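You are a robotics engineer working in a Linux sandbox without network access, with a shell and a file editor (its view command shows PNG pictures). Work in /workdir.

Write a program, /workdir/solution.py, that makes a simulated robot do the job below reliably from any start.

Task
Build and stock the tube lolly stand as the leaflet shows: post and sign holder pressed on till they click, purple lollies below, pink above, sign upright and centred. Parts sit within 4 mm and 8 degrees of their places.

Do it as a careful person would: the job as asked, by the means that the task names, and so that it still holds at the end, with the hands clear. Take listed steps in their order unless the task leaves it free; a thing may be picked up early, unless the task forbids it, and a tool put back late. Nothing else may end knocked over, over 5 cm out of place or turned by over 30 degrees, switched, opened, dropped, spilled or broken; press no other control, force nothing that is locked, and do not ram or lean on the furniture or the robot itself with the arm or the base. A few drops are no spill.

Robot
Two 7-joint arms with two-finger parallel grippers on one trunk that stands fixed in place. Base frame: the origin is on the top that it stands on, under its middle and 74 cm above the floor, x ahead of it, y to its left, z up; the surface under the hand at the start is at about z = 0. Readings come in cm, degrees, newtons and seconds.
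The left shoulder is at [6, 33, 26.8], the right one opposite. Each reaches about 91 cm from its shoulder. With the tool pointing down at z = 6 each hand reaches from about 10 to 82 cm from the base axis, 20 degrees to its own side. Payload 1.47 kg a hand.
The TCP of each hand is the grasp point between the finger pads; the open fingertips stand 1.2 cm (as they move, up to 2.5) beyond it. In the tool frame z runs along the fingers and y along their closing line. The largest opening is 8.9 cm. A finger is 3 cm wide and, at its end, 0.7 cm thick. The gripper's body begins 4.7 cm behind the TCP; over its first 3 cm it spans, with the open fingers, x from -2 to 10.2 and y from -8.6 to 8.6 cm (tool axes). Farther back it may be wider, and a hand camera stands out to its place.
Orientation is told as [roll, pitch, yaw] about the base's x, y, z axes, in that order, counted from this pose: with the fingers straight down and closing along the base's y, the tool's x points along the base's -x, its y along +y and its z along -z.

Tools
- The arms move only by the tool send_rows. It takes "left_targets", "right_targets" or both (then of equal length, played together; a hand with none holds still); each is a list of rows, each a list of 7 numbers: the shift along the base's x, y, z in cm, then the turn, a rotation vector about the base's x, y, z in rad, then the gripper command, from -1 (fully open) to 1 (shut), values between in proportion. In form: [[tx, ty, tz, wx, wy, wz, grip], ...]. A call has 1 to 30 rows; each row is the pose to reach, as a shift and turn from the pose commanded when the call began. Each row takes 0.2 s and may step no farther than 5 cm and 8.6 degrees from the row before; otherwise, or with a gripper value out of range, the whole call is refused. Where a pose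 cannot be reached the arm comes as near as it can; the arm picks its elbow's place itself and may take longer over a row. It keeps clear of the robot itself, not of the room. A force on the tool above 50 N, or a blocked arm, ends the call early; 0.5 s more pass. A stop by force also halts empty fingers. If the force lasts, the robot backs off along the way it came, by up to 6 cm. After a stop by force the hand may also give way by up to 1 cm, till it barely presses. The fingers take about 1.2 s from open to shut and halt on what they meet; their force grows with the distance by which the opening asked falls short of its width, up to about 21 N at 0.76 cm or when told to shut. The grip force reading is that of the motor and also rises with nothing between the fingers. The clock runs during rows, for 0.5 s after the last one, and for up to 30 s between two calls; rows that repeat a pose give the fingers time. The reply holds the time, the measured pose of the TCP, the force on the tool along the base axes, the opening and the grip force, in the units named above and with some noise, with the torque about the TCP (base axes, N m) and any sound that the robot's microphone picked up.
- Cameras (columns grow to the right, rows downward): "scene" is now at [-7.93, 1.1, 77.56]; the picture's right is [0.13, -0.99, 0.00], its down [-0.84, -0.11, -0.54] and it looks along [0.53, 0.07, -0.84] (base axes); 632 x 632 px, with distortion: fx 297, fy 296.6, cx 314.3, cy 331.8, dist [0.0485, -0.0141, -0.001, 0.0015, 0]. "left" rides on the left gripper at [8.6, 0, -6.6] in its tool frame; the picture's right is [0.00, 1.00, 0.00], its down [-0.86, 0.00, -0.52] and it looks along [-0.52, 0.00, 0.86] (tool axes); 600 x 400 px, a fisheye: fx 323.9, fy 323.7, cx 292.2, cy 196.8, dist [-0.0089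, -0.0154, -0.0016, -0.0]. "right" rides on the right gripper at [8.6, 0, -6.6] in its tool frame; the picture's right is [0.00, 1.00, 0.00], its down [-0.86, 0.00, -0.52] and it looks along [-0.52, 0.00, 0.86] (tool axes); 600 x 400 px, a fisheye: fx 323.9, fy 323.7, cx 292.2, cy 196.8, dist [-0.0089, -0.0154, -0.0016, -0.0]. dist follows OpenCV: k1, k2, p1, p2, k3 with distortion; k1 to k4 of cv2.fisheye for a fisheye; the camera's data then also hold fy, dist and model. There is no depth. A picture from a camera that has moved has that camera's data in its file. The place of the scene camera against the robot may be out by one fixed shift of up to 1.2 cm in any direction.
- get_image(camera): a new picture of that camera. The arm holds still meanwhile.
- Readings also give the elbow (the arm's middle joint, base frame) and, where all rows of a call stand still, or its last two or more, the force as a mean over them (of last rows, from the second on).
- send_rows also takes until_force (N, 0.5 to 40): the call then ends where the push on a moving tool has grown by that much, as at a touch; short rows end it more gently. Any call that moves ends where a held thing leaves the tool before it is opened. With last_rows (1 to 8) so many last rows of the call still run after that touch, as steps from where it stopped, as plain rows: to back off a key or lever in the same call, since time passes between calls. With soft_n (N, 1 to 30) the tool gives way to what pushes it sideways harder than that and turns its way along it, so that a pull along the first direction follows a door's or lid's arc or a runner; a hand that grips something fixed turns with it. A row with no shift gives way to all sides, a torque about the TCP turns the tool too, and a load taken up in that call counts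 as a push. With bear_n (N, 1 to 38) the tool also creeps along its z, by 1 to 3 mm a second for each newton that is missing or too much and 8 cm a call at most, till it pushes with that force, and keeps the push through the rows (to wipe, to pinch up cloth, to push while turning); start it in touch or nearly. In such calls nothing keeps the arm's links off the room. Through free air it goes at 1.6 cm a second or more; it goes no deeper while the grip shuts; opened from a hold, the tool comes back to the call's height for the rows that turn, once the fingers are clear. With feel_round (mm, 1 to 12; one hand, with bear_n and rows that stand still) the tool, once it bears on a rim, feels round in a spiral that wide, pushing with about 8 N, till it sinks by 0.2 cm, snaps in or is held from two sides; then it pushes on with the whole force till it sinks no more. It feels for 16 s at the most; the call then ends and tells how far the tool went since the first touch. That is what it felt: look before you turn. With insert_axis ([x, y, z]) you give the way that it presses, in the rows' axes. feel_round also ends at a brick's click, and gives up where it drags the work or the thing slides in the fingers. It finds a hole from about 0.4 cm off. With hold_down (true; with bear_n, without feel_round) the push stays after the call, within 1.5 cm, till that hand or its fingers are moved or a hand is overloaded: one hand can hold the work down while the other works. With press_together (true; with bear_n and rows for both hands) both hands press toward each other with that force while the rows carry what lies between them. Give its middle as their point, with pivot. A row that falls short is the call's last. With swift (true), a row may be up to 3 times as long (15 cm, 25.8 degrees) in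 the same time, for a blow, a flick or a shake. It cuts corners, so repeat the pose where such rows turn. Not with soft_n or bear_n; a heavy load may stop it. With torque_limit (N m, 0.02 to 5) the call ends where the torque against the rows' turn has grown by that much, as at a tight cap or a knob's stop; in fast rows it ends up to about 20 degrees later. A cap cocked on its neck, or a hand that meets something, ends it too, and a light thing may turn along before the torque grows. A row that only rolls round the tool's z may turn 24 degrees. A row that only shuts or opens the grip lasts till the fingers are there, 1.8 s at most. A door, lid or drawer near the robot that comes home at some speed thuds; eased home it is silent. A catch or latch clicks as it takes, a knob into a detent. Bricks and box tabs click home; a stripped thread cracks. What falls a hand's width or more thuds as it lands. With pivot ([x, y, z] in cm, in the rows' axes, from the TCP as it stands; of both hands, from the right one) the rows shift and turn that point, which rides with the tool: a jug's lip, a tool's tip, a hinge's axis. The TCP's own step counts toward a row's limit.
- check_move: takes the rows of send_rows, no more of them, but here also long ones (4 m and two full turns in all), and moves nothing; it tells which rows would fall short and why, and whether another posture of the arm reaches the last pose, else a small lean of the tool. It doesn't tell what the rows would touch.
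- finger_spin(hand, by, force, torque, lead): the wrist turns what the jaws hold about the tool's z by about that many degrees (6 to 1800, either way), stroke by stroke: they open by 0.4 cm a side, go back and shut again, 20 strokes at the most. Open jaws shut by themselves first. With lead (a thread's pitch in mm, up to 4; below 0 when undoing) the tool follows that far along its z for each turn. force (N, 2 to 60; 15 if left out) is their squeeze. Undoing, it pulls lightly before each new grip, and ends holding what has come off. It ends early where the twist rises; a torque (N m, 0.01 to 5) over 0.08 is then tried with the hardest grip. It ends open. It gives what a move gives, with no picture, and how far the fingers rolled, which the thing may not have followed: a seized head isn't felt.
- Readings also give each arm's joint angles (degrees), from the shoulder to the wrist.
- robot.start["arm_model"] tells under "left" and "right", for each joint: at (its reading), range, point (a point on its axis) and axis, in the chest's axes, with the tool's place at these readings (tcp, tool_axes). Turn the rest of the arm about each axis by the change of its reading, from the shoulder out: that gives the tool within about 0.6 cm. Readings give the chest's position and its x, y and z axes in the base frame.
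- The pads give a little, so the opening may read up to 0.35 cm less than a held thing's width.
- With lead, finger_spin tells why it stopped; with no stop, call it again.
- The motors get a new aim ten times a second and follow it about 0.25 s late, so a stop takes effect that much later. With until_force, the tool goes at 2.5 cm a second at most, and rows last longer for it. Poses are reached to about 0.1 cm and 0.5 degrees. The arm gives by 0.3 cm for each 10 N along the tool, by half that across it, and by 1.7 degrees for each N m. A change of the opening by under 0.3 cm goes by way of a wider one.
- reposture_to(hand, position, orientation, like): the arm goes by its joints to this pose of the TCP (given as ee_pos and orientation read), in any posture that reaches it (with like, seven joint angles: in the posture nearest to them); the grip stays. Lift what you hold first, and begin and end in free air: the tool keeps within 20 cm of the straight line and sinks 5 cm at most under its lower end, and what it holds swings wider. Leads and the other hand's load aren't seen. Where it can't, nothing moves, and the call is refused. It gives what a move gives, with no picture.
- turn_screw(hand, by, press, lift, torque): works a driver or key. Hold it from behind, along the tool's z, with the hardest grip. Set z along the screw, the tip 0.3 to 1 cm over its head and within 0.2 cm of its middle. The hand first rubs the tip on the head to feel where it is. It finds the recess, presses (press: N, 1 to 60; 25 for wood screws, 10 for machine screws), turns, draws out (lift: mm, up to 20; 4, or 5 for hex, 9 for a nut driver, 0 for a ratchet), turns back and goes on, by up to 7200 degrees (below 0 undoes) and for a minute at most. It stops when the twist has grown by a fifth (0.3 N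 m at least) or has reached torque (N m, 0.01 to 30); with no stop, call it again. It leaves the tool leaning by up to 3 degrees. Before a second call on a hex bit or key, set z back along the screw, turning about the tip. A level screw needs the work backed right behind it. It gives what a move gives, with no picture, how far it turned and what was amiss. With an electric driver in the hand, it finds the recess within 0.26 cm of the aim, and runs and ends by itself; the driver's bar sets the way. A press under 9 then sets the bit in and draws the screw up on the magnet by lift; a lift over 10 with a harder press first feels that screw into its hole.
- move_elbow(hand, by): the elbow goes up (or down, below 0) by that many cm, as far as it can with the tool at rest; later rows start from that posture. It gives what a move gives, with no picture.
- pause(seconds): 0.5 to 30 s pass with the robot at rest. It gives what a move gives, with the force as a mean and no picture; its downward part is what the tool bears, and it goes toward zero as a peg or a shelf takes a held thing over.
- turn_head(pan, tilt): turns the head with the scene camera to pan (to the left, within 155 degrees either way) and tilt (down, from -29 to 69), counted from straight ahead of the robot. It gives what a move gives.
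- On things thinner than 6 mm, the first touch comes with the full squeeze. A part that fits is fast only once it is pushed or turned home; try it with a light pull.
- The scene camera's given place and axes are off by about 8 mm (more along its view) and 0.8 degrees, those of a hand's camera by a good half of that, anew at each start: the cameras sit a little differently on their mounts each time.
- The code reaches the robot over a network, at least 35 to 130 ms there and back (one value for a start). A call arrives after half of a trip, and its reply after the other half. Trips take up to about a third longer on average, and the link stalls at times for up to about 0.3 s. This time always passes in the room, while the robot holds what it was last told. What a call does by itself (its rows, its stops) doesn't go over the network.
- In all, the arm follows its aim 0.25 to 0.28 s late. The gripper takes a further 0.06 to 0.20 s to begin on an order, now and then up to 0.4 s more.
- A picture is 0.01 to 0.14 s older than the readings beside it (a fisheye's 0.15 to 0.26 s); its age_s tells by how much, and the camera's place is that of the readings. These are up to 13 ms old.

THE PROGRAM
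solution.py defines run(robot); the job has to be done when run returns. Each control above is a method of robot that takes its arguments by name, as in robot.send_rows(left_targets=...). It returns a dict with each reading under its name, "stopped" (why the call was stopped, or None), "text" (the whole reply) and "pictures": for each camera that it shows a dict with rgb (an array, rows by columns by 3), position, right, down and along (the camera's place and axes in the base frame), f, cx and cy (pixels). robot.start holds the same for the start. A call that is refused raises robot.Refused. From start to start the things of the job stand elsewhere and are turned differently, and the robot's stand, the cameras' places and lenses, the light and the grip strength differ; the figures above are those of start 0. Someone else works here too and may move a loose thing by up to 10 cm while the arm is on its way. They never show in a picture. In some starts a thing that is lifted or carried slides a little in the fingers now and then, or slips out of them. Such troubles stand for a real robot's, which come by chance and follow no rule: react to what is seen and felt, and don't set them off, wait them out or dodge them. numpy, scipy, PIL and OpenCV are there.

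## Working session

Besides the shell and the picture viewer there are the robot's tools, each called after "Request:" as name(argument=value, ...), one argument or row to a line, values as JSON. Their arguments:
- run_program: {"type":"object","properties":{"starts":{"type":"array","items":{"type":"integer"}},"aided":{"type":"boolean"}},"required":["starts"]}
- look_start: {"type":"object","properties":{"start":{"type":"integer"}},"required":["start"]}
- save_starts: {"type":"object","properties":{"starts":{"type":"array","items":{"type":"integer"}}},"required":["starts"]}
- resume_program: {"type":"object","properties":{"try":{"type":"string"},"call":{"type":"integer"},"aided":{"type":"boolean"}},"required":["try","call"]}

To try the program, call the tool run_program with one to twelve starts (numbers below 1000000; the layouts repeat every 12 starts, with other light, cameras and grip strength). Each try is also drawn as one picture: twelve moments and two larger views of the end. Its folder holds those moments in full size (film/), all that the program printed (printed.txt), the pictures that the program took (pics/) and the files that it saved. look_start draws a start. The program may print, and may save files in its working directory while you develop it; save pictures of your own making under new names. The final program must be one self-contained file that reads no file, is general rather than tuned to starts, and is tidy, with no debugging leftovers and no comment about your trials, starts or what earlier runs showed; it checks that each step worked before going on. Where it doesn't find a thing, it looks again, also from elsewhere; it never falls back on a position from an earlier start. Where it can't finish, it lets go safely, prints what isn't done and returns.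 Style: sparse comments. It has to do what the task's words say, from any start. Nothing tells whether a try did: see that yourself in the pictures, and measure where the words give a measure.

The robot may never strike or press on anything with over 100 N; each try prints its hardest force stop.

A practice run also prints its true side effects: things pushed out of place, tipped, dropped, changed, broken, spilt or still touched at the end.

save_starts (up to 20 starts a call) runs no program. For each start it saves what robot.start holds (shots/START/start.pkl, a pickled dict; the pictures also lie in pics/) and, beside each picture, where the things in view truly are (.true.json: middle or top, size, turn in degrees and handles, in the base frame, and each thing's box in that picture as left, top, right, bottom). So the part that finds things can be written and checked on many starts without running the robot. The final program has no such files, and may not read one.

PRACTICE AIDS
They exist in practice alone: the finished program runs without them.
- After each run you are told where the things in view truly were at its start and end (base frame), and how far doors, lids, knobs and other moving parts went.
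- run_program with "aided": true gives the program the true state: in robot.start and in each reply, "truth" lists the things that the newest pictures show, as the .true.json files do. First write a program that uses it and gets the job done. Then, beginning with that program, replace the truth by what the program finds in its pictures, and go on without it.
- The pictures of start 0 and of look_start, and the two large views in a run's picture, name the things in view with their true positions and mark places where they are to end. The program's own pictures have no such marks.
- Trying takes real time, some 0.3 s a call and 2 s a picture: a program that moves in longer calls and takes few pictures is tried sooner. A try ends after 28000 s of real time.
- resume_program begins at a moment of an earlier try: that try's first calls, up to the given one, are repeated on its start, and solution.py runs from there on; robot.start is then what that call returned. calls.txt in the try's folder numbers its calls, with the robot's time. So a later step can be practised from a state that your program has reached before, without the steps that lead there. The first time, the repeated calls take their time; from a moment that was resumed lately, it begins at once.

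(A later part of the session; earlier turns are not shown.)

```bash
cd /workdir && cat src/c_vision.py
```

```text
# ---------------------------------------------------------------- pictures

def ramp(x, low, high):
    return np.clip((x - low) / (high - low), 0, 1)


def sample(image, uv):
    flat = np.asarray(uv, np.float32).reshape(-1, uv.shape[-2], 2)
    return cv2.remap(image, flat, None, cv2.INTER_LINEAR, borderMode=cv2.BORDER_CONSTANT)


class Camera:
    """What a run learns about one hand camera: the error of its mount and the table's colour in it."""

    def __init__(self):
        self.mount, self.tints = np.eye(4), []


class View:
    """A fisheye picture with its camera's place."""

    def __init__(self, picture, camera, screens):
        axes = np.array([picture[k] for k in ("right", "down", "along")], float).T
        self.told = frame(picture["position"], Rotation.from_matrix(axes).as_matrix())
        self.focal, self.centre = np.array([picture["f"], picture["fy"]]), np.array([picture["cx"], picture["cy"]])
        self.lens, self.camera, self.screens = [float(k) for k in picture["dist"][:4]], camera, screens
        self.rgb = np.asarray(picture["rgb"])[..., :3]
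        self.size = np.array(self.rgb.shape[1::-1])
        self.cache = {}

    @property
    def pose(self):
        return self.told @ self.camera.mount

    def bend(self, angle):
        a, k = np.minimum(angle, 1.3) ** 2, self.lens
        return 1 + a * (k[0] + a * (k[1] + a * (k[2] + a * k[3])))

    def pixels(self, local):
        radius = np.hypot(local[..., 0], local[..., 1]) + 1e-6
        angle = np.arctan2(radius, local[..., 2])
        scale = (angle * self.bend(angle) / radius)[..., None]
        return local[..., :2] * scale * self.focal.astype(local.dtype) + self.centre.astype(local.dtype)

    def project(self, points):
        return self.pixels(apply(inverse(self.pose), points))

    def rays(self, uv):
        m = (np.asarray(uv, float) - self.centre) / self.focal
        angle = bent = np.linalg.norm(m, axis=-1) + 1e-9
        for _ in range(5):
            angle = bent / self.bend(angle)
        return np.concatenate([m * (np.sin(angle) / bent)[..., None], np.cos(angle)[..., None]], -1) @ self.pose[:3, :3].T

    def shows(self, uv, border=4):
        return ((uv > border) & (uv < self.size - 1 - border)).all(-1) & (np.linalg.norm(uv - self.centre, axis=-1) < 315)

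    def kept(self, name, make):
        if name not in self.cache:
            self.cache[name] = make()
        return self.cache[name]

    def sharp(self):
        return self.kept("sharp", lambda: cv2.GaussianBlur(self.rgb.astype(np.float32), (0, 0), 0.7))

    def raw_tint(self):
        """Log of red over green, of blue over green, and of green."""
        def make():
            c = np.log(cv2.GaussianBlur(self.rgb.astype(np.float32), (0, 0), 1.0) + 4)
            return np.dstack([c[..., 0] - c[..., 1], c[..., 2] - c[..., 1], c[..., 1]])
        return self.kept("raw", make)

    def tint(self):
        return self.raw_tint() - np.median(self.camera.tints, 0).astype(np.float32)

    def learn_table(self):
        grid = np.mgrid[0:60:2, -44:56:2, 0:1].reshape(3, -1).T
        uv = self.project(grid)
        self.camera.tints.append(np.median(sample(self.raw_tint(), uv[self.shows(uv)])[0], 0))

    def colour(self, paint):
        """How much each pixel looks like that paint, from 0 to 1."""
        def make():
            red, blue, light = self.tint().transpose(2, 0, 1)
            lit = ramp(light, -2.4, -1.9)
            if paint == "teal":
                return ramp(-red, 0.12, 0.4) * ramp(-np.abs(blue - 0.03), -0.4, -0.25) * lit
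            if paint in ("purple", "pink"):
                hue = np.degrees(np.arctan2(blue, red))
                fit = ramp(hue, 41, 48) * ramp(-hue, -95, -80) if paint == "purple" else ramp(-hue, -47, -40) * ramp(hue, 10, 20)
                return fit * ramp(np.hypot(red, blue), 0.22, 0.5) * lit
            if paint == "wood":
                return ramp(red, 0.08, 0.16) * ramp(-blue, 0.06, 0.14) * ramp(-red, -0.6, -0.45) * lit
            if paint == "paper":
                return ramp(blue - red, 0.05, 0.11) * ramp(light, -1.0, -0.7) * ramp(-np.hypot(red, blue), -0.36, -0.28)
            if paint == "wrapper":
                return ramp(blue + red, 0.03, 0.2) * ramp(blue, -0.04, 0.0) * lit
            plain = ((np.abs(red) < 0.09) & (np.abs(blue) < 0.12) & (light > -1)).astype(np.float32)
            yellow = cv2.GaussianBlur(-blue - red, (0, 0), 1.0)
            yellow -= cv2.blur(yellow * plain, (81, 81)) / (cv2.blur(plain, (81, 81)) + 0.05)
            return ramp(yellow, 0.025, 0.08) * ramp(-np.abs(red - 0.02), -0.15, -0.09) * ramp(-blue, 0.01, 0.05) * ramp(light, -1.3, -1)
        return self.kept(paint, lambda: make().astype(np.float32))

    def open_pixels(self):
        """1 where neither the fingers nor the robot's columns are in the picture."""
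        def make():
            uv = np.mgrid[0:self.size[1]:4, 0:self.size[0]:4][::-1].transpose(1, 2, 0) + 1.5
            rays, free = self.rays(uv).reshape(-1, 3), self.shows(uv, 0)
            for solid in in_line(self.screens, self.pose[:3, 3], rays):
                free &= np.isinf(solid.hit(self.pose[:3, 3], rays, 0.25)).reshape(free.shape)
            return cv2.resize(free.astype(np.float32), tuple(self.size))
        return self.kept("open", make)


# ---------------------------------------------------------------- fitting shapes to edges

class Edges:
    """The edges that a part should show in a view, and where the picture has them."""

    def __init__(self, view, kind, pose, reach, others=()):
        self.view, eye = view, view.pose[:3, 3]
        own = [s.moved(pose) for s in SHAPES[kind]]
        spacing = round(max(np.linalg.norm(own[0].centre - eye) / 70, 0.04 * own[0].half.max(), 0.2), 1)
        points, tangents, bevelled = (np.vstack(a) for a in zip(*(s.edges(eye, spacing) for s in own if s.paint or kind in LOLLIES)))
        ranges, sight = np.linalg.norm(points - eye, axis=1), unit(points - eye)
        solids = own + in_line(others, eye, sight)
        seen = view.shows(view.project(points), reach + 3) & (np.abs((tangents * sight).sum(1)) < 0.97)
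        for solid in solids:
            if solid.paint != "hole":
                seen &= solid.hit(eye, sight, -0.02) > ranges - 0.05
        for screen in in_line(view.screens, eye, sight):
            seen &= screen.hit(eye, sight, 0.08 + reach * 0.01) > ranges - 0.05
        points, tangents, bevelled, sight = points[seen], tangents[seen], bevelled[seen], sight[seen]

        # What lies just to either side of each edge tells whether it shows, and how.
        across = unit(np.cross(tangents, sight))
        beside = unit(np.vstack([points - 0.05 * across, points + 0.05 * across]) - eye)
        index, upness = (a.reshape(2, -1) for a in first_hit(solids, eye, beside))
        paint = np.array([s.paint or "" for s in solids] + [""])[index]
        shade = np.where(paint == "hole", -2, upness)
        paint = np.where(paint == "hole", "teal", paint)
        mine = (index >= 0) & (index < len(own))
        telling = np.where(mine.all(0) | (mine & (paint != "")).any(0), mine & (paint != ""), mine[::-1] & (paint == "teal"))
        outline = paint[0] != paint[1]
        crease = ~outline & np.isin(paint[0], ("teal", "cream")) & (np.abs(shade[0] - shade[1]) > 0.45)
        flip = np.where(outline, ~telling[0], shade[1] > shade[0])
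        keep = telling.any(0) & (outline | crease)

        points, across = bevelled[keep], (across * np.where(flip, -1, 1)[:, None])[keep]
        self.local, self.outline = apply(inverse(pose), points), outline[keep]
        self.expected = view.project(points)
        along = unit(view.project(points + 0.01 * tangents[keep]) - self.expected)
        self.normal = along[:, ::-1] * (1, -1)
        self.normal *= np.sign(((view.project(points + 0.01 * across) - self.expected) * self.normal).sum(1))[:, None]
        self.weight, self.found = np.zeros(len(points)), self.expected
        if len(points):
            self.search(np.where(flip, paint[1], paint[0])[keep], reach)

    def search(self, paints, reach):
        step = 0.5 if reach < 8 else 1.0
        offsets = np.arange(-reach - 2, reach + 2.01, step)
        uv = self.expected[:, None] + offsets[:, None] * self.normal[:, None]
        along = self.normal[:, None, ::-1] * (1, -1)
        rgb = sum(sample(self.view.sharp(), uv + k * along) for k in (-1, 0, 1)) / 3
        slope = np.gradient(rgb, step, axis=1) / (rgb.mean((1, 2), keepdims=True) + 10)
        strength = np.where(self.outline[:, None], np.linalg.norm(slope, axis=2) / 1.7, -slope.mean(2))
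        gate = np.ones_like(strength)
        for paint in set(paints):
            rows = paints == paint
            image = self.view.colour(paint)
            inner, outer = (sample(image, uv[rows] + k * self.normal[rows, None]) for k in (-2.5, 2.5))
            floor = 0.15 * (paint == "cream")
            gate[rows] = np.maximum(np.where(self.outline[rows, None], inner - 0.8 * outer, inner), floor)
        merit = np.sqrt(np.clip(strength, 0, 0.25)) * gate * np.exp(-0.7 * (offsets / reach) ** 2)
        peak = (strength[:, 1:-1] >= strength[:, :-2]) & (strength[:, 1:-1] > strength[:, 2:])
        merit = merit[:, 1:-1] * peak * (np.abs(offsets[1:-1]) <= reach)
        i, j = np.arange(len(merit)), merit.argmax(1) + 1
        a, b, c = strength[i, j - 1], strength[i, j], strength[i, j + 1]
        offset = offsets[j] + step * np.clip((a - c) / (2 * (a - 2 * b + c) - 1e-9), -0.5, 0.5)
        self.found = self.expected + offset[:, None] * self.normal
        self.weight = ramp(b, 0.012, 0.05) * ramp(gate[i, j], 0.05, 0.5) * (merit.max(1) > 0)

    def misfit(self, pose, eye):
        uv = self.view.pixels(apply(inverse(eye) @ pose, self.local))
        return ((uv - self.found) * self.normal).sum(1)


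class Fit:
    """Robust least squares of edge misfits. `scene(x)` lists (view, camera pose, kind, part pose)."""

    def __init__(self, scene, spread, reaches, others=(), on_round=None):
        spread = np.append(spread, 0.4)  # the last unknown is by how many pixels blur swells an outline
        x = np.zeros(len(spread))
        for reach in reaches:
            if on_round:
                on_round(x[:-1])
            edges = [Edges(view, kind, pose, reach, others) for view, _, kind, pose in scene(x[:-1])]
            trust = np.concatenate([e.weight for e in edges])
            outline = np.concatenate([e.outline for e in edges])

            def misfit(y):
                return np.concatenate([e.misfit(pose, eye) for e, (_, eye, _, pose) in zip(edges, scene(y[:-1]))]) + y[-1] * outline

            r = misfit(x)
            jac = np.column_stack([(misfit(x + 1e-3 * d) - r) / 1e-3 for d in np.eye(len(x))])
            start, noise = x.copy(), max(1.0, reach / 2.5)
            for soft in np.geomspace(reach, max(0.5, reach / 5), 5):
                w = trust / (1 + ((r + jac @ (x - start)) / soft) ** 2) / noise ** 2
                info = jac.T @ (jac * w[:, None]) + np.diag(spread ** -2.0)
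                x = start - np.linalg.solve(info, jac.T @ (w * r) + start / spread ** 2)
        agree = trust * np.exp(-0.5 * (misfit(x) / 1.0) ** 2)
        cuts = np.cumsum([len(e.weight) for e in edges])[:-1]
        self.x, self.error = x[:-1], np.sqrt(np.diag(np.linalg.inv(info)))[:-1]
        self.count, self.agreeing = len(agree), agree.sum()
        self.support = self.agreeing / max(self.count, 25)
        self.each = [a.sum() / max(len(a), 15) for a in np.split(agree, cuts)]
        self.edges = edges


def middle_of(kind):
    """The middle of what is seen best of a part."""
    return np.mean([s.pose[:3, 3] for s in SHAPES[kind] if s.paint], 0)


def fit_part(views, kind, pose, spread, reaches, others=(), about=None):
    """Refine a pose. `spread` is the doubt about shifts (cm) and turns (degrees) in the frame `about`."""
    about = pose @ frame(middle_of(kind)) if about is None else about
    spread = np.array(spread, float)
    free, rest, eyes = spread > 0, inverse(about) @ pose, [v.pose for v in views]

    def place(x):
        full = np.zeros(6)
        full[free] = x
        return about @ twist(full) @ rest

    def scene(x):
        placed = place(x)
        return [(view, eye, kind, placed) for view, eye in zip(views, eyes)]

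    fit = Fit(scene, spread[free], reaches, others)
    fit.pose = place(fit.x)
    return fit


def views_of(views, point, most=6):
    """The views that show a point best."""
    def clear(view):
        uv = view.project(point)
        return view.shows(uv, 15) and sample(view.open_pixels(), uv[None])[0, 0] > 0.5
    return sorted(filter(clear, views), key=lambda v: np.linalg.norm(v.pose[:3, 3] - point))[:most]


def table_edge(views, side):
    """The y at which the first long line runs along the table on one side, or None."""
    ys, xs = side * np.arange(44, 80, 0.5), np.arange(14, 56, 1.0)
    grid = np.stack(np.broadcast_arrays(xs, ys[:, None], 0.0), -1)
    steps, counts = np.zeros((len(ys) - 2, len(xs))), np.full((len(ys) - 2, len(xs)), 1e-3)
    for view in views:
        uv = view.project(grid)
        light = sample(view.raw_tint()[..., 2], uv)
        seen = (sample(view.open_pixels(), uv) > 0.99) & (np.abs(view.pose[1, 3] - ys[:, None]) < 45)
        seen = seen[2:] & seen[:-2]
        steps += np.abs(light[2:] - light[:-2]) * seen
        counts += seen
    lines = np.nonzero(np.percentile(steps / counts, 35, axis=1) > 0.07)[0]
    return ys[lines[0] + 1] if len(lines) else None
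```

```bash
cd /workdir && cat src/c_zsearch.py; cat dev/rec.py
```

```text
# ---------------------------------------------------------------- finding things

def silhouette(view, solids, grow=2):
    mask = np.zeros(view.size[::-1], np.uint8)
    for solid in solids:
        uv = view.project(solid.edges(view.pose[:3, 3], 2.5)[0])
        if view.shows(uv, -30).any():
            cv2.fillConvexPoly(mask, cv2.convexHull(np.round(uv).astype(np.int32)), 1)
    return cv2.dilate(mask, np.ones((2 * grow + 1,) * 2, np.uint8))


@functools.cache
def probes(kind, count=90):
    """Points inside a part's main paint, and points a little outside it."""
    solids = [s for s in SHAPES[kind] if s.paint == SHAPES[kind][0].paint]
    if kind == "sign":
        solids = [box(11, 0.3, 4, 9), box(11, 0.3, 0, 2)]
    span = np.array([s.pose[:3, 3] + k * (np.abs(s.pose[:3, :3]) @ s.half + 2) for s in solids for k in (-1, 1)])
    points = np.random.default_rng(0).uniform(span.min(0), span.max(0), (30000, 3))
    away = distance_to(solids, points)
    inside, around = points[away < 0][:count], points[(away > 0.9) & (away < 1.8)]
    if kind in ("foot", "tier", "tray", "block"):
        inside, around = points[(away < 0) & (points[:, 2] < 1.8)][:count], around[(around[:, 2] > 0) & (around[:, 2] < 1)]
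    elif kind in ("sign", "leaflet"):
        around = around[np.abs(solids[0].local(around)[:, np.argmin(solids[0].half)]) < 0.5]
    return inside[np.argsort(inside[:, 2])], around[:count]


def rests(kind, fallen):
    """The ways a part may stand, or lie when it has fallen."""
    def turned(poses, period, step):
        return [upright(0, 0, 0, yaw) @ pose for pose in poses for yaw in range(0, period, step)]

    def lying(height, roll=0, slope=0):
        return frame((0, 0, height), turn("y", 90 - slope) @ turn("z", roll))

    if kind == "holder":
        return turned([frame((0, 0, 0.3))], 180, 20) + turned(
            [lying(0.8, 90, -2), lying(1.6, 90, -8), lying(0.8, 90, 15), lying(2.6, 90), lying(1.0, 0, 9), lying(2.0)], 360, 12)
    if kind in LOLLIES:
        return turned([lying(z, 0, slope) for z, slope in ((1.1, 0), (1.3, 15), (3.6, -20), (2.9, 0))], 360, 15) if fallen \
            else [frame((0, 0, z)) for z in (0.2, 1.8)]
    if kind == "post":
        return turned([lying(z, 0, slope) for z, slope in ((1.2, 0), (0.8, 10), (3.2, -10), (3, 0), (1, 25), (6, -22))], 360, 8) \
            if fallen else [frame((0, 0, 0.8))]
    if kind == "sign":
        leaning = [frame((0, 0, z), turn("x", lean)) for z, lean in ((0.2, 90), (2.2, 90), (0.2, 75), (2.4, 104), (0.2, 55), (0.2, 35))]
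        return turned(leaning, 360, 8) if fallen else turned([frame((0, 0, 0.6))], 180, 6)
    if kind == "tier" and fallen:
        return turned([frame((0, 0, 5.7 * np.sin(np.radians(lean))), turn("y", lean)) for lean in (12, 25, 45)], 360, 20) \
            + [frame((0, 0, 2.2)), frame((0, 0, 2.4), turn("y", 180))]
    if kind == "leaflet":
        return [upright(0, 0, 0, yaw) for yaw in range(-15, 16, 3)]
    return turned([np.eye(4)], {"tray": 90, "block": 360}.get(kind, 1), 10)


def floor_under(point, solids):
    """Height of what a thing at this point stands on."""
    start = point + 0.5 * UP
    drops = [s.hit(start, -UP[None])[0] for s in solids]
    return max([0.0] + [start[2] - d for d in drops if d > 0])


def refit(views, kind, pose, others, doubt=0.5, reaches=(9, 5, 3, 2)):
    """A part that stands stays on its floor; one that leans or lies may be anyhow."""
    spin = 0 if kind in LOLLIES else 15
    if lean_of(pose) > 1:
        fit = fit_part(views, kind, pose, doubt * np.array([1, 1, 1, 15, 15, spin]), reaches, others)
        fit.pose = shifted(fit.pose, max(0.0, -apply(fit.pose, outline_points(kind))[:, 2].min()) * UP)
        return fit
    height = pose[2, 3] if kind in ("post", "sign") else floor_under(pose[:3, 3], others)
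    return fit_part(views, kind, upright(*pose[:2, 3], height, yaw_of(pose)), doubt * np.array([1, 1, 0, 0, 0, spin]), reaches, others)


def news(fit, views, part, others):
    """A part keeps its known pose unless the fit suits the views clearly better."""
    known = fit_part(views, part.kind, part.pose, np.zeros(6), (2,), others)
    return fit.pose if fit.support > 1.25 * known.support + 0.03 else part.pose


def best_spin(views, kind, pose, others):
    """Fit a part whose turn about its own axis is not known well."""
    def best(start, yaws, reaches):
        return max((refit(views, kind, start @ upright(0, 0, 0, yaw), others, 0.4, reaches) for yaw in yaws), key=lambda f: f.agreeing)

    if kind == "leaflet":
        return refit(views, kind, pose, others, 1.5, (24, 12, 6, 3))
    if kind == "post":
        return best(refit(views, kind, pose, others).pose, range(-80, 81, 20), (4, 2))
    if kind in ("foot", "tier"):
        plate = refit(views, kind + " plate", pose, others).pose
        return best(best(plate, range(-40, 41, 10), (5, 2)).pose, (0, 90), (2,))
    return refit(views, kind, pose, others)


def wrapper_seen(views, pose):
    """How well the views show a lolly's printed wrapper where the pose puts it."""
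    points = apply(pose, [(x, 0.5 * y, z) for z in np.arange(0.8, 4.3, 0.4) for x in (-0.4, 0.4) for y in (-1, 0, 1)])
    return np.mean([sample(v.colour("wrapper"), v.project(points)).mean() for v in views])


class Search:
    """Finds parts by the share of the views that see their paint in each half-centimetre cell."""

    CELL = 0.5

    def __init__(self, views, low, high):
        self.views, self.corner = views, np.r_[low, 0.25]
        self.size = (*np.ceil((np.asarray(high) - low) / self.CELL).astype(int), 32)

    def maps(self):
        """The pixel of each cell in each view."""
        cells = np.indices(self.size, np.float32).reshape(3, self.size[0], -1).transpose(1, 2, 0)
        cells = cells * np.float32(self.CELL) + self.corner.astype(np.float32)
        backs = [inverse(view.pose).astype(np.float32) for view in self.views]
        return [np.round(v.pixels(cells @ b[:3, :3].T + b[:3, 3])).astype(np.int16) for v, b in zip(self.views, backs)]

    def share(self, paint, known):
        """Pixels that known things of that paint account for have no vote."""
        total = np.zeros((*self.maps[0].shape[:2], 2), np.float32)
        for view, uv in zip(self.views, self.maps):
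            spare = 1 - silhouette(view, [s for s in known if s.paint in (paint, "paper")])
            beside_fingers = ramp(view.tint()[..., 2], -1.6, -1.2) * (paint not in ("paper", "cream"))
            vote = view.colour(paint) * np.maximum(view.open_pixels(), beside_fingers) * spare
            ballots = np.dstack([vote, np.maximum(vote, view.open_pixels() * np.maximum(spare, 0.15))])
            total += cv2.remap(ballots.astype(np.float32), uv, None, cv2.INTER_NEAREST)
        return (total[..., 0] / (total[..., 1] + 0.7)).reshape(self.size)

    def guesses(self, kind, share, poses, most):
        """Each pose, slid over the table, is scored by its paint inside less its paint around."""
        inside, around = probes(kind)
        anchor = inside[np.linalg.norm(inside - inside.mean(0) - 0.3 * UP, axis=1).argmin()]
        seeds_at = [np.argwhere(share[:, :, level] > 0.2) for level in range(self.size[2])]
        found = []
        for pose in poses:
            origin = apply(pose, anchor)
            seeds = seeds_at[int(np.clip(round((origin[2] - self.corner[2]) / self.CELL), 0, self.size[2] - 1))]
            score = np.zeros(len(seeds))
            for points, sign in ((inside, 1), (around, -1)):
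                cells = np.round((apply(pose, points) - (*origin[:2], self.corner[2])) / self.CELL).astype(int)
                cells = cells[(cells[:, 2] >= 0) & (cells[:, 2] < self.size[2])]
                i, j = (np.clip(seeds[:, None, k] + cells[:, k], 0, self.size[k] - 1) for k in (0, 1))
                score += sign * share[i, j, cells[:, 2]].sum(1) / max(len(cells), 1)
            for k in np.argsort(-score)[:3 if len(poses) > 20 else 100]:
                if score[k] > 0.1:
                    found.append((score[k], shifted(pose, (*(seeds[k] * self.CELL + self.corner[:2] - origin[:2]), 0))))
        found = sorted(found, key=lambda f: -f[0])[:600]
        if kind in LOLLIES and len(poses) > 20:
            found = sorted(((s + wrapper_seen(self.views_of(kind, p), p) - 0.2, p) for s, p in found[:100] if self.views_of(kind, p)),
                           key=lambda f: -f[0])
        chosen = []
        for score, pose in found:
            if score > 0.6 * found[0][0] and len(chosen) < most and all(differ(kind, pose, other, 1.2, 20) for _, other in chosen):
                chosen.append((score, pose))
        return chosen

    def views_of(self, kind, pose):
        return self.views if kind == "leaflet" else views_of(self.views, apply(pose, middle_of(kind)), 5)

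    def find(self, kind, known):
        """The fit that best accounts for paint that the known things leave over, or None."""
        share, fits = self.share(SHAPES[kind][0].paint, known), []
        for fallen in (False, True) if kind in ("tier", "post", "sign", *LOLLIES) else (False,):
            for score, pose in self.guesses(kind, share, rests(kind, fallen), 8 if fallen or kind == "holder" else 3):
                views = self.views_of(kind, pose)
                if len(views) > 1:
                    fit = best_spin(views, kind, pose, known)
                    fit.merit = fit.support + 0.5 * score
                    fits.append(fit)
            if any(f.support > 0.45 for f in fits):
                break
        return max((f for f in fits if f.support > (0.1 if kind in FIXTURES else 0.25)), key=lambda f: f.merit, default=None)


def differ(kind, a, b, distance, degrees):
    """Whether two poses of a part are apart by more than that, its symmetry aside."""
    turned = a[:3, :3].T @ b[:3, :3]
    spin = 0 if kind in LOLLIES else abs(wrap(yaw_of(turned), 180))
    return np.linalg.norm(apply(a, middle_of(kind)) - apply(b, middle_of(kind))) > distance or max(lean_of(turned), spin) > degrees


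def calibrate(views, parts, reaches, others=()):
    """Fit the cameras' mounts together with the places of parts that stand flat."""
    cameras = list(dict.fromkeys(v.camera for v in views))
    mounts = [c.mount for c in cameras]
    pairs = [(v, i) for i, part in enumerate(parts) for c in cameras
             for v in views_of([v for v in views if v.camera is c], part.pose[:3, 3], 9)]

    def unpack(x):
        return ({c: m @ twist(x[6 * i:6 * i + 6]) for i, (c, m) in enumerate(zip(cameras, mounts))},
                [p.pose @ upright(a, b, 0, yaw) for p, (a, b, yaw) in zip(parts, x[6 * len(cameras):].reshape(-1, 3))])

    def scene(x):
        mount, poses = unpack(x)
        return [(v, v.told @ mount[v.camera], parts[i].kind, poses[i]) for v, i in pairs]

    def adopt(x):
        for camera, mount in unpack(x)[0].items():
            camera.mount = mount

    fit = Fit(scene, [0.4, 0.4, 0.4, 0.6, 0.6, 0.6] * len(cameras) + [1, 1, 5] * len(parts), reaches, others, adopt)
    adopt(fit.x)
    for part, pose in zip(parts, unpack(fit.x)[1]):
        part.pose = pose
    return fit


# ---- development recorder
import pickle as _pk, traceback as _tb
np.set_printoptions(precision=2,suppress=True,linewidth=200)
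_KN={'foot':'weighted stand foot','tier':'upper tier','sign':'stand sign','post':'stand post','holder':'sign holder','purple':'purple tube lolly','pink':'pink tube lolly','leaflet':'leaflet','tray':'lolly tray','block':'parts block','rest':'sign rest'}
_HT={'foot':1.9,'tier':1.2,'sign':4.5,'post':7.35,'holder':3.9,'purple':4,'pink':4,'tray':1.1,'block':1.3,'rest':1}
_OUT=[];_LIMIT=900
def _say(*a): _OUT.append('%4d '%(len(REC.log)-1)+' '.join(str(x) for x in a))
def _err(kind,pose,last=2):
    c=apply(pose,(9.65,0,13.3) if kind=='leaflet' else (0,0,_HT[kind]))
    T=[t for tr in REC.truths[:-last-1:-1] for t in tr if _KN[kind] in t['name']]
    if not T: return str(c)
    t=min(T,key=lambda t:np.linalg.norm(c-t['centre']))
    return 'err'+str(np.r_[c-t['centre'],0 if kind in LOLLIES else wrap(yaw_of(pose)-t['yaw']+(90 if kind=='leaflet' else 0),90 if kind=='tray' else 180),lean_of(pose)-t['tilt']])
class _Rec:
    def __init__(s, robot):
        s._r=robot; s.start=robot.start; s.Refused=robot.Refused; s.log=[('start',{},robot.start)]; s.truths=[];s.fits=[];s.marks=[]
    def __getattr__(s,name):
        f=getattr(s._r,name)
        def call(**k):
            if len(s.log)>_LIMIT: raise RuntimeError('call limit')
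            try: r=f(**k)
            except s.Refused as e:
                s.log.append((name,k,str(e))); _say('  [refused %s: %s]'%(name,str(e)[:200])); raise
            s.log.append((name,k,r))
            if name=='get_image': s.truths.append(r.get('truth') or [])
            extra=[l for l in r['text'].split('\n') if not l.startswith(('left','right','chest','head','clock','taken','truth'))]
            extra=[l.replace('stopped in row 3 ','').replace('; the commanded pose is now the measured one','') for l in extra if 'as much as was asked' not in l and 'every row is' not in l]
            if extra: _say('  [%s %s]'%(name,extra))
            return r
        return call
_fit_part=fit_part
def fit_part(views,kind,*a,**k):
    f=_fit_part(views,kind,*a,**k);REC.fits.append((kind,f.support,np.array(f.each),f.count,f.pose));del REC.fits[:-30];return f
def _last(kind,pose):
    F=[f for f in REC.fits if f[0]==kind and np.allclose(f[4],pose)] or [f for f in REC.fits if f[0]==kind]
    return 'sup %s n%d'%(F[-1][2],F[-1][3]) if F else ''
def _wrap(cls,name,after,before=None):
    raw=cls.__dict__[name];f=raw.__func__ if isinstance(raw,staticmethod) else raw
    def g(*a,**k):
        b=before(*a,**k) if before else None
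        try: r=f(*a,**k)
        except Setback as e: _say('  !',name,e);raise
        after(r,b,*a,**k);return r
    setattr(cls,name,staticmethod(g) if isinstance(raw,staticmethod) else g)
def _mark(j,tag): REC.marks.append((len(REC.log)-1,tag,[(p.kind,p.pose,bool(p.seat),p.lost) for p in j.table.parts],{a.hand:(a.camera.mount,a.held and (a.held.kind,a.hold)) for a in j.arms}))
def _stock(r,b,j,views):
    _mark(j,'stock')
    _say('STOCK',len(views),'views; edges',j.table.right,j.table.left,[np.r_[a.camera.mount[:3,3],np.degrees(rotvec(a.camera.mount[:3,:3]))] for a in j.arms] if not b else '')
    for p in j.table.parts:
        e=_err(p.kind,p.pose,len(views)+8)
        if not e.startswith('err') or np.abs(np.array(e[4:-1].split(),float)*(1,1,1,.06,.06)).max()>(1.2 if p.kind=='leaflet' else .25) or lean_of(p.pose)>3: _say('     ',p.kind,'seated'*bool(p.seat),p.pose[:3,3],'lean %.0f'%lean_of(p.pose),e)
    _say('      missing',[k for k,n in STOCK.items() if len(j.table.all(k))<n],'empty',len(j.empty_seats()))
_wrap(Job,'take_stock',_stock,lambda j,v:j.calibrated)
def _pick0(j,g): _say('PICK',g.kind,g.arm.hand,g.source[:3,3],'lean %.0f cost %.1f pitch %.0f'%(lean_of(g.source),g.total,lean_of(g.pose@frame(rotation=TOOL_DOWN))))
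def _pick1(r,b,j,g): _mark(j,'picked');_say('   picked',r,'w',g.arm.width)
_wrap(Job,'pick',_pick1,_pick0)
def _shut(a):
    F=REC.fits[-1];F=max([f for f in REC.fits[-9:] if f[0]=='post'],key=lambda f:f[1]) if F[0]=='post' else F
    _say('   hover',_err(F[0],F[4],3),'sup',F[2],'n',F[3])
_wrap(Arm,'shut',lambda *a:None,_shut)
def _base(r,b,j,views):
    for p,q in b: _say('   base',p.kind,_err(p.kind,p.pose),_last(p.kind,np.eye(4)),'moved %.2f %.1f'%gap(q,p.pose))
_wrap(Job,'sight_stand',_base,lambda j,v:[(p,p.pose) for p in j.table.parts if p.kind=='foot' or p.kind=='tier' and p.seat])
_wrap(Job,'centre_sign',lambda r,b,j,a,s,g:[_say('   signfit',_err('sign',f[4]),apply(inverse(s.pose)@f[4],4.5*UP),lean_of(f[4]),f[2]) for f in REC.fits],lambda *a:REC.fits.clear())
def _hold(r,b,j,a,views):
    _mark(j,'hold');d=a.hold@inverse(b)
    _say('   hold',_err(a.held.kind,a.held.pose),_last(a.held.kind,a.held.pose),'tip moved',(a.hold-b)[:3,3],'swing %.1f'%np.degrees(rotvec(d[:3,:3])[1]))
_wrap(Job,'sight_hold',_hold,lambda j,a,v:a.hold)
_wrap(Job,'push_home',lambda r,b,j,a,s:_say('   push',r,'off',(a.held.pose-s.pose)[:3,3],'F',a.reading('contact_force')))
def _place(r,b,j,a,s): _mark(j,'placed');_say('   placed',r,'seat'*bool(b.seat),_err(b.kind,b.pose),_last(b.kind,b.pose))
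_wrap(Job,'place',_place,lambda j,a,s:a.held)
_wrap(Job,'call_witness',lambda r,b,j,a,s:r or _say('   no witness'))
_run=run
def run(robot):
    global REC
    REC=_Rec(robot); t=time.time(); c=time.process_time()
    try: _run(REC)
    except Exception: _say(_tb.format_exc());print(_tb.format_exc().strip().split('\n')[-1])
    finally:
        if type(robot).__name__!='Replay':
            open('dev.txt','w').write('\n'.join(_OUT)+'\n')
            for n,k,r in REC.log:
                for p in (r.get('pictures') or {}).values() if isinstance(r,dict) else (): p.pop('rgb',None)
            _pk.dump(REC.log,open('log.pkl','wb'));_pk.dump(REC.marks,open('marks.pkl','wb'))
        print('calls %d, real %.0f s, cpu %.0f s'%(len(REC.log),time.time()-t,time.process_time()-c))
```

```bash
cd /workdir && ls runs | tail -15; cat dev/lib.py | head -70; cat /tmp/t1.py 2>/dev/null; cat dev/calls.py; cat dev/fake.py
```

```text
017_start9
018_start7
019_start7
020_start12
020_start13
020_start14
020_start15
020_start16
020_start17
020_start18
020_start19
020_start20
020_start21
020_start22
020_start23
import glob,pickle,time,os
for _f in sorted(glob.glob('/workdir/src/*.py'),key=lambda f:f.replace('a_','a0')): exec(compile(open(_f).read(),_f,'exec'))
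np.set_printoptions(precision=2,suppress=True,linewidth=170)
def tool_of(st,h): return frame(st[h+'_ee_pos'],Rotation.from_euler('xyz',st[h+'_orientation'],degrees=True).as_matrix()@TOOL_DOWN)
COLS=[cylinder(5,0,31,None,6,y) for y in (-33,33)]
def loadlog(path):
    log=pickle.load(open('/workdir/runs/'+path+'/log.pkl','rb'));F=iter(picfiles(path))
    for n,k,r in log:
        if n=='get_image' and 'rgb' not in r['pictures'][k['camera']]: r['pictures'][k['camera']]['rgb']=cv2.imread(next(F))[...,::-1].copy()
    return log
def logviews(path,cams=None,learn=True):
    log=loadlog(path);out=[];last=log[0][2]
    cams=cams or {h:Camera() for h in HANDS}
    for i,(n,k,r) in enumerate(log):
        if isinstance(r,dict) and 'clock' in r: last=r
        if n=='get_image':
            h=k['camera'];T=tool_of(last,h)
            v=View(r['pictures'][h],cams[h],finger_solids(T,last[h+'_width'])+COLS+TRUNK);v.hand=h;v.truth=r.get('truth');v.call=i;v.state=last;v.tool=T;out.append(v)
            if learn and len(out)<=13: v.learn_table()
    return out
KN={'foot':'weighted stand foot','tier':'upper tier','sign':'stand sign','post':'stand post','holder':'sign holder','purple':'purple tube lolly','pink':'pink tube lolly','leaflet':'leaflet','tray':'lolly tray','block':'parts block','rest':'sign rest'}
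HT={'foot':1.9,'tier':1.2,'sign':4.5,'post':7.35,'holder':3.9,'purple':4,'pink':4,'tray':1.1,'block':1.3,'rest':1}
def centre(kind,pose): return apply(pose,(9.65,0,13.3) if kind=='leaflet' else (0,0,HT[kind]))
def truths(V,kind):
    T={}
    for v in V:
        for t in v.truth or []:
            if KN[kind] in t['name']: T[tuple(t['centre'])]=t
    return list(T.values())
def err(V,kind,pose):
    c=centre(kind,pose);T=truths(V,kind)
    if not T: return None
    t=min(T,key=lambda t:np.linalg.norm(c-t['centre']))
    return np.r_[c-t['centre'],0 if kind in('purple','pink') else wrap(yaw_of(pose)-t['yaw']+(90 if kind=='leaflet' else 0),90 if kind=='tray' else 180),lean_of(pose)-t['tilt']]
def bgr(v,gain=1.4): return np.ascontiguousarray((255*(v.rgb[...,::-1]/255.)**(1/gain)).astype(np.uint8))
def tile(ims,cols,out):
    H=max(i.shape[0] for i in ims);W=max(i.shape[1] for i in ims)
    ims=[np.pad(i,((0,H-i.shape[0]),(0,W-i.shape[1]),(0,0))) for i in ims]
    while len(ims)%cols: ims.append(ims[0]*0)
    cv2.imwrite('/workdir/pics/'+out,np.vstack([np.hstack(ims[i:i+cols]) for i in range(0,len(ims),cols)]))
def draw(v,kind,pose,others=(),size=380,pad=12,gain=1.4,marks=True):
    e=Edges(v,kind,pose,2,others);pts=e.expected if len(e.expected) else v.project(pose[:3,3])[None]
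    c=(pts.max(0)+pts.min(0))/2;r=(pts.max(0)-pts.min(0)).max()/2+pad;s=size/(2*r)
    M=np.array([[-s,0,size/2+s*c[0]],[0,-s,size/2+s*c[1]]]);im=cv2.warpAffine(bgr(v,gain),M,(size,size),flags=cv2.INTER_CUBIC)
    if marks:
      for p,f,w,o in zip(e.expected,e.found,e.weight,e.outline):
        P=lambda p:tuple(int(x) for x in np.round((M@np.r_[p,1])*16))
        cv2.circle(im,P(p),20,((0,255,0) if o else (255,255,0)) if w>.3 else (0,0,255),-1,cv2.LINE_AA,4)
        if w>.3: cv2.line(im,P(p),P(f),(255,0,255),1,cv2.LINE_AA,4)
    return im
def ortho(v,o,ex,ey,w,h,s=40,grid=1.,gain=1.5):
    a=np.arange(w[0]*s,w[1]*s)/s;b=np.arange(h[1]*s,h[0]*s,-1)/s
    P=np.array(o,float)+a[None,:,None]*np.array(ex,float)+b[:,None,None]*np.array(ey,float)
    uv=v.project(P).astype(np.float32);im=cv2.remap(bgr(v,gain),uv[...,0],uv[...,1],cv2.INTER_CUBIC);ov=im.copy()
    for x in np.arange(np.ceil(w[0]/grid)*grid,w[1],grid):
        u=int(round((x-w[0])*s));cv2.line(ov,(u,0),(u,im.shape[0]),(255,0,0),1);[cv2.putText(i,'%g'%x,(u+1,10),0,.35,(0,255,255)) for i in (im,ov)]
    for y in np.arange(np.ceil(h[0]/grid)*grid,h[1],grid):
        u=int(round((h[1]-y)*s));cv2.line(ov,(0,u),(im.shape[1],u),(255,0,0),1);[cv2.putText(i,'%g'%y,(0,u-1),0,.35,(0,255,255)) for i in (im,ov)]
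    return cv2.addWeighted(im,.75,ov,.25,0)
def cams_of(m):
    cams={h:Camera() for h in HANDS}
    for h,x in zip(HANDS,np.reshape(m,(2,6))): cams[h].mount=twist(x)
    return cams
def mv(c): return np.r_[c.mount[:3,3],np.degrees(rotvec(c.mount[:3,:3]))]
def tagged(run,cams):
    V={v.call:v for v in logviews(run,cams,learn=False)};D={}
    for i,t,h,hold in pickle.load(open('/workdir/runs/%s/tags.pkl'%run,'rb')):
        V[i].hold=hold;D.setdefault(t,V[i])
    return D
def picfiles(run): return sorted([f for f in glob.glob('/workdir/runs/%s/pics/*.png'%run) if not os.path.basename(f).startswith('000_')],key=lambda f:int(os.path.basename(f).split('_')[0]))
exec(open('/workdir/dev/lib.py').read());exec(open('/workdir/dev/fake.py').read())
import sys
def mkjob(s):
    R=Fake(s);J=Job(R);J.table.parts=truth_parts(s);J.table.right,J.table.left=-62.5,66
    for a in J.arms: R.put(a.hand,a.chain.solve(a.rest)[0][0])
    return R,J
def show(g): return '%s %s %s cost %.1f pitch %.0f w %.1f'%(g.kind,g.source[:3,3],g.arm.hand,g.total,lean_of(g.pose@frame(rotation=TOOL_DOWN)),g.width)
def step(R,J,part,seats,say=print):
    for i in range(4):
        t=time.time();g=J.plan([part],lambda p:seats);S=seats
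        if not g: S=J.spare_seats(part);g=J.plan([part],lambda p:S)
        if not g: say('  NO PLAN',part.kind,part.pose[:3,3],'%.0fs'%(time.time()-t));return False
        a=g.arm;a.open_to(g.opening);R.put(a.hand,a.chain.solve(a.rest)[0][0]);R.put(a.other.hand,Arm.TUCKED)
        if not a.route(backed(g.source@g.pose,7)): a.shunned.append(g.source@g.pose);say('  no route',show(g));continue
        c,pose,seat=min([(*best_turn(a,part.kind,[s.pose],g.pose,g.width+.8,[part,*J.nearby(part.kind)]),s) for s in S],key=lambda c:c[0])
        if g.total>5 or S is not seats or i: say('  ',show(g),'direct' if S is seats else 'restage %s lean %.0f'%(pose[:3,3],lean_of(pose)),'%.0fs'%(time.time()-t))
        part.pose=pose
        if S is seats: part.seat=seat;return True
    return False
if __name__=='__main__':
  for s in map(int,sys.argv[1:]):
    R,J=mkjob(s);print('--',s)
    while seats:=J.empty_seats():
        seats=[x for x in seats if x.kind==seats[0].kind];loose=[p for p in J.table.all(seats[0].kind) if not p.seat]
        g=J.plan(loose,lambda p:seats) if len(loose)>1 else None;part=g.part if g else loose[0]
        if not step(R,J,part,seats): part.pose,part.seat=seats[0].pose,seats[0]
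import pickle,numpy as np,sys
log=pickle.load(open('/workdir/runs/%s/log.pkl'%sys.argv[1],'rb'))
for i in range(int(sys.argv[2]),int(sys.argv[3])):
    n,k,r=log[i];h=k.get('hand') or k.get('camera') or [x for x in ('left','right') if x+'_targets' in k][0]
    a={a:np.round(b,1).tolist() for a,b in k.items() if a in('position','orientation','like','until_force')}
    if n=='send_rows': a['rows']=(len(k[h+'_targets']),np.round(k[h+'_targets'][-1],2).tolist())
    print(i,n[:6],h,a,r if isinstance(r,str) else (r[h+'_ee_pos'],r[h+'_joint angles'] if 'q' in sys.argv else r[h+'_contact_force'],r[h+'_width'],(r['stopped'] or '')[:30]) if h+'_ee_pos' in r else '')
import json,pickle
def truth_parts(s):
    V=logviews('006_start%d'%s,learn=False);T={}
    for v in V:
        for t in v.truth or []: T[(t['name'],tuple(t['centre']))]=t
    for c in ['scene','left','right']:
        for t in json.load(open(f'/workdir/shots/{s}/pics/000_{c}.true.json'))['things']: T[(t['name'],tuple(t['centre']))]=t
    out=[]
    for t in T.values():
        k=[k for k in KN if KN[k] in t['name']]
        if not k: continue
        k=k[0];c=np.array(t['centre'])
        if k=='leaflet': P=upright(c[0]-9.65,c[1],0,t['yaw']+90)
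        else:
            P=upright(*c,t['yaw'])
            if t['tilt']>30: P=LYING[s](c)
            P=P@frame((0,0,-HT[k]))
        out.append(Part(k,P))
    return out
LYING={1:lambda c:frame(c,turn('z',176)@turn('x',-92)),7:lambda c:frame(c,turn('z',-58)@turn('y',-81))}
class Fake:
    class Refused(Exception): pass
    def __init__(s,n):
        s.start=pickle.load(open('/workdir/shots/%d/start.pkl'%n,'rb'));s.C={h:Chain(s.start,h) for h in HANDS};s.st=dict(s.start);s.calls=0
    def put(s,h,q):
        P=s.C[h].forward(q)[0];s.st=dict(s.st);s.st.update({h+'_joint angles':list(q),h+'_ee_pos':P[:3,3],h+'_orientation':Rotation.from_matrix(P[:3,:3]@TOOL_DOWN).as_euler('xyz',degrees=True),'text':'','stopped':None})
    def send_rows(s,**k):
        s.calls+=1
        for h in HANDS:
            if h+'_targets' in k:
                P=tool_of(s.st,h);q=np.array(s.st[h+'_joint angles'],float)
                for r in k[h+'_targets']:
                    q=s.C[h].solve([frame(P[:3,3]+r[:3],cv2.Rodrigues(np.array(r[3:6]))[0]@P[:3,:3])],q)[0][0]
                s.put(h,q)
                s.st[h+'_width']=max((1-r[6])*4.45,getattr(s,'w',0))
        return s.st
    def reposture_to(s,hand,position,orientation,like):
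        s.calls+=1;s.put(hand,np.array(like));return s.st
```

```bash
cd /workdir && head -60 runs/020_start19/dev.txt | cut -c1-220
```

```text
  71 STOCK 13 views; edges -52.0 66.0 [array([ 0.59, -0.25, -0.85, -0.02,  0.42, -0.07]), array([-0.32,  0.51,  0.27,  0.11, -0.07, -0.04])]
  71       post  [16.86 20.08  0.8 ] lean 0 err[ 0.06 -0.02 -0.05  4.34  0.  ]
  71       tray  [ 32.96 -24.71   0.  ] lean 0 err[-0.04  0.29  0.   -0.33  0.  ]
  71       holder  [11.05 -1.52  1.07] lean 82 err[-12.08  -6.33  -0.09 -39.98   1.05]
  71       missing [] empty 12
  71 PICK purple left [32.04 53.98  0.  ] lean 0 cost 0.0 pitch 0
  77    hover err[0.03 0.05 0.   0.   0.  ] sup [0.92] n 62
  80    picked True w 2.17
  83   [send_rows ['(left hand): the held thing left the tool']]
  84   ! place the purple slipped out of the fingers
 114 STOCK 13 views; edges -52.0 66.0 
 114       post  [16.86 20.08  0.8 ] lean 0 err[ 0.06 -0.02 -0.05  4.34  0.  ]
 114       tray  [ 32.96 -24.71   0.  ] lean 0 err[-0.04  0.29  0.   -0.33  0.  ]
 114       purple  [40.12 10.64  2.04] lean 0 err[ 0.12 -0.06  0.14  0.   -6.  ]
 114       holder  [11.2  -1.5   1.01] lean 81 err[-11.98  -6.32  -0.07 -37.5   -0.1 ]
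 114       missing [] empty 12
 114 PICK purple left [40.12 10.64  2.04] lean 0 cost 0.0 pitch 0
 120    hover err[ 0.12 -0.07 -0.1   0.   -6.  ] sup [0.61] n 97
 123    picked True w 2.18
 129    base foot err[-0.06  0.1   0.    0.08  0.  ] sup [0.72 0.68] n1010 moved 0.00 0.0
 129    hold err[0.02 0.06 0.02 0.   0.71] sup [0.69 0.65] n79 tip moved [-0.59 -0.09 -0.13] swing -6.5
 132    base foot err[-0.06  0.1   0.    0.08  0.  ] sup [0.68 0.69] n1003 moved 0.00 0.0
 132    hold err[0.04 0.07 0.11 0.   0.43] sup [0.74 0.73] n96 tip moved [-0.01 -0.01 -0.07] swing -0.3
 133    push True off [-0.01  0.01  0.09] F [-1.9  1.9  5.6]
 137    placed True seat err[-0.02 -0.01  0.    0.    0.  ] sup [0.78 0.83] n174
 137 PICK purple left [39.15 38.03  0.4 ] lean 0 cost 0.2 pitch 0
 144    hover err[ 0.03  0.04 -0.    0.    0.  ] sup [0.9] n 62
 147    picked True w 2.17
 153    base foot err[-0.06  0.1   0.    0.08  0.  ] sup [0.63 0.69] n908 moved 0.00 0.0
 153    hold err[-0.13 -0.08 -0.15  0.    1.03] sup [0.93 0.  ] n54 tip moved [-0.21  0.02  0.18] swing -1.0
 156    push True off [-0.07 -0.08 -0.17] F [-3.  -1.1  3. ]
 160    placed True seat err[0.06 0.04 0.   0.   0.  ] sup [0.82 0.85] n166
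 160 PICK purple left [51.64 37.8   0.  ] lean 0 cost 0.4 pitch 0
 167    hover err[0.08 0.05 0.   0.   0.  ] sup [0.9] n 62
 170    picked True w 2.19
 177    base foot err[-0.06  0.1   0.    0.08  0.  ] sup [0.66 0.63] n842 moved 0.00 0.0
 177    hold err[-0.02 -0.05  0.14  0.    0.66] sup [0.82 0.87] n150 tip moved [-0.1  -0.06 -0.1 ] swing -0.8
 179    push True off [0.06 0.02 0.11] F [-1.3  1.5  4.1]
 183    placed True seat err[-0.09  0.    0.    0.    0.  ] sup [0.77 0.76] n185
 183 PICK post right [16.86 20.08  0.8 ] lean 0 cost 5.4 pitch 0
 197    hover err[-0.01  0.05 -0.05  1.21  0.  ] sup [0.5  0.47 0.5 ] n 427
 200    picked True w 0.84
 220 STOCK 7 views; edges -52.0 66.0 
 220       tray  [ 32.96 -24.71   0.  ] lean 0 err[-0.04  0.29  0.   -0.33  0.  ]
 220       holder  [11.2  -1.5   1.01] lean 81 err[-11.98  -6.32  -0.07 -37.5   -0.1 ]
 220       missing [] empty 9
 226    hold err[0.02 0.   0.01 0.42 0.53] sup [0.58 0.66] n198 tip moved [-0.03 -0.03 -0.  ] swing -0.4
 228    push True off [0.06 0.1  0.01] F [ 0.  -1.7  3.7]
 230    placed True  err[-0.04  0.08 -3.75  0.34  0.  ] sup [0.44 0.24] n207
 230 PICK post right [16.86 20.08  0.8 ] lean 0 cost 5.4 pitch 0
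 243    hover err[ 0.    0.08 -0.05 -0.31  0.  ] sup [0.48 0.49 0.52] n 428
 246    picked True w 0.83
 249   [reposture_to ['heard: thud', 'stopped (right hand): the held thing left the tool']]
 285 STOCK 13 views; edges -52.0 66.0 
 285       post  [ 43.89 -24.56   1.18] lean 89 err[-0.04  0.03 -0.04 -0.12  0.43]
 285       holder  [11.2  -1.5   1.01] lean 81 err[-11.98  -6.22  -0.07 -36.5   -0.1 ]
 285       missing [] empty 9
 285 PICK purple left [ 9.86 25.63  0.  ] lean 0 cost 11.7 pitch 30
 289    picked False w 3.03
 289 PICK purple right [ 9.97 25.58  0.  ] lean 0 cost 14.9 pitch 30
```

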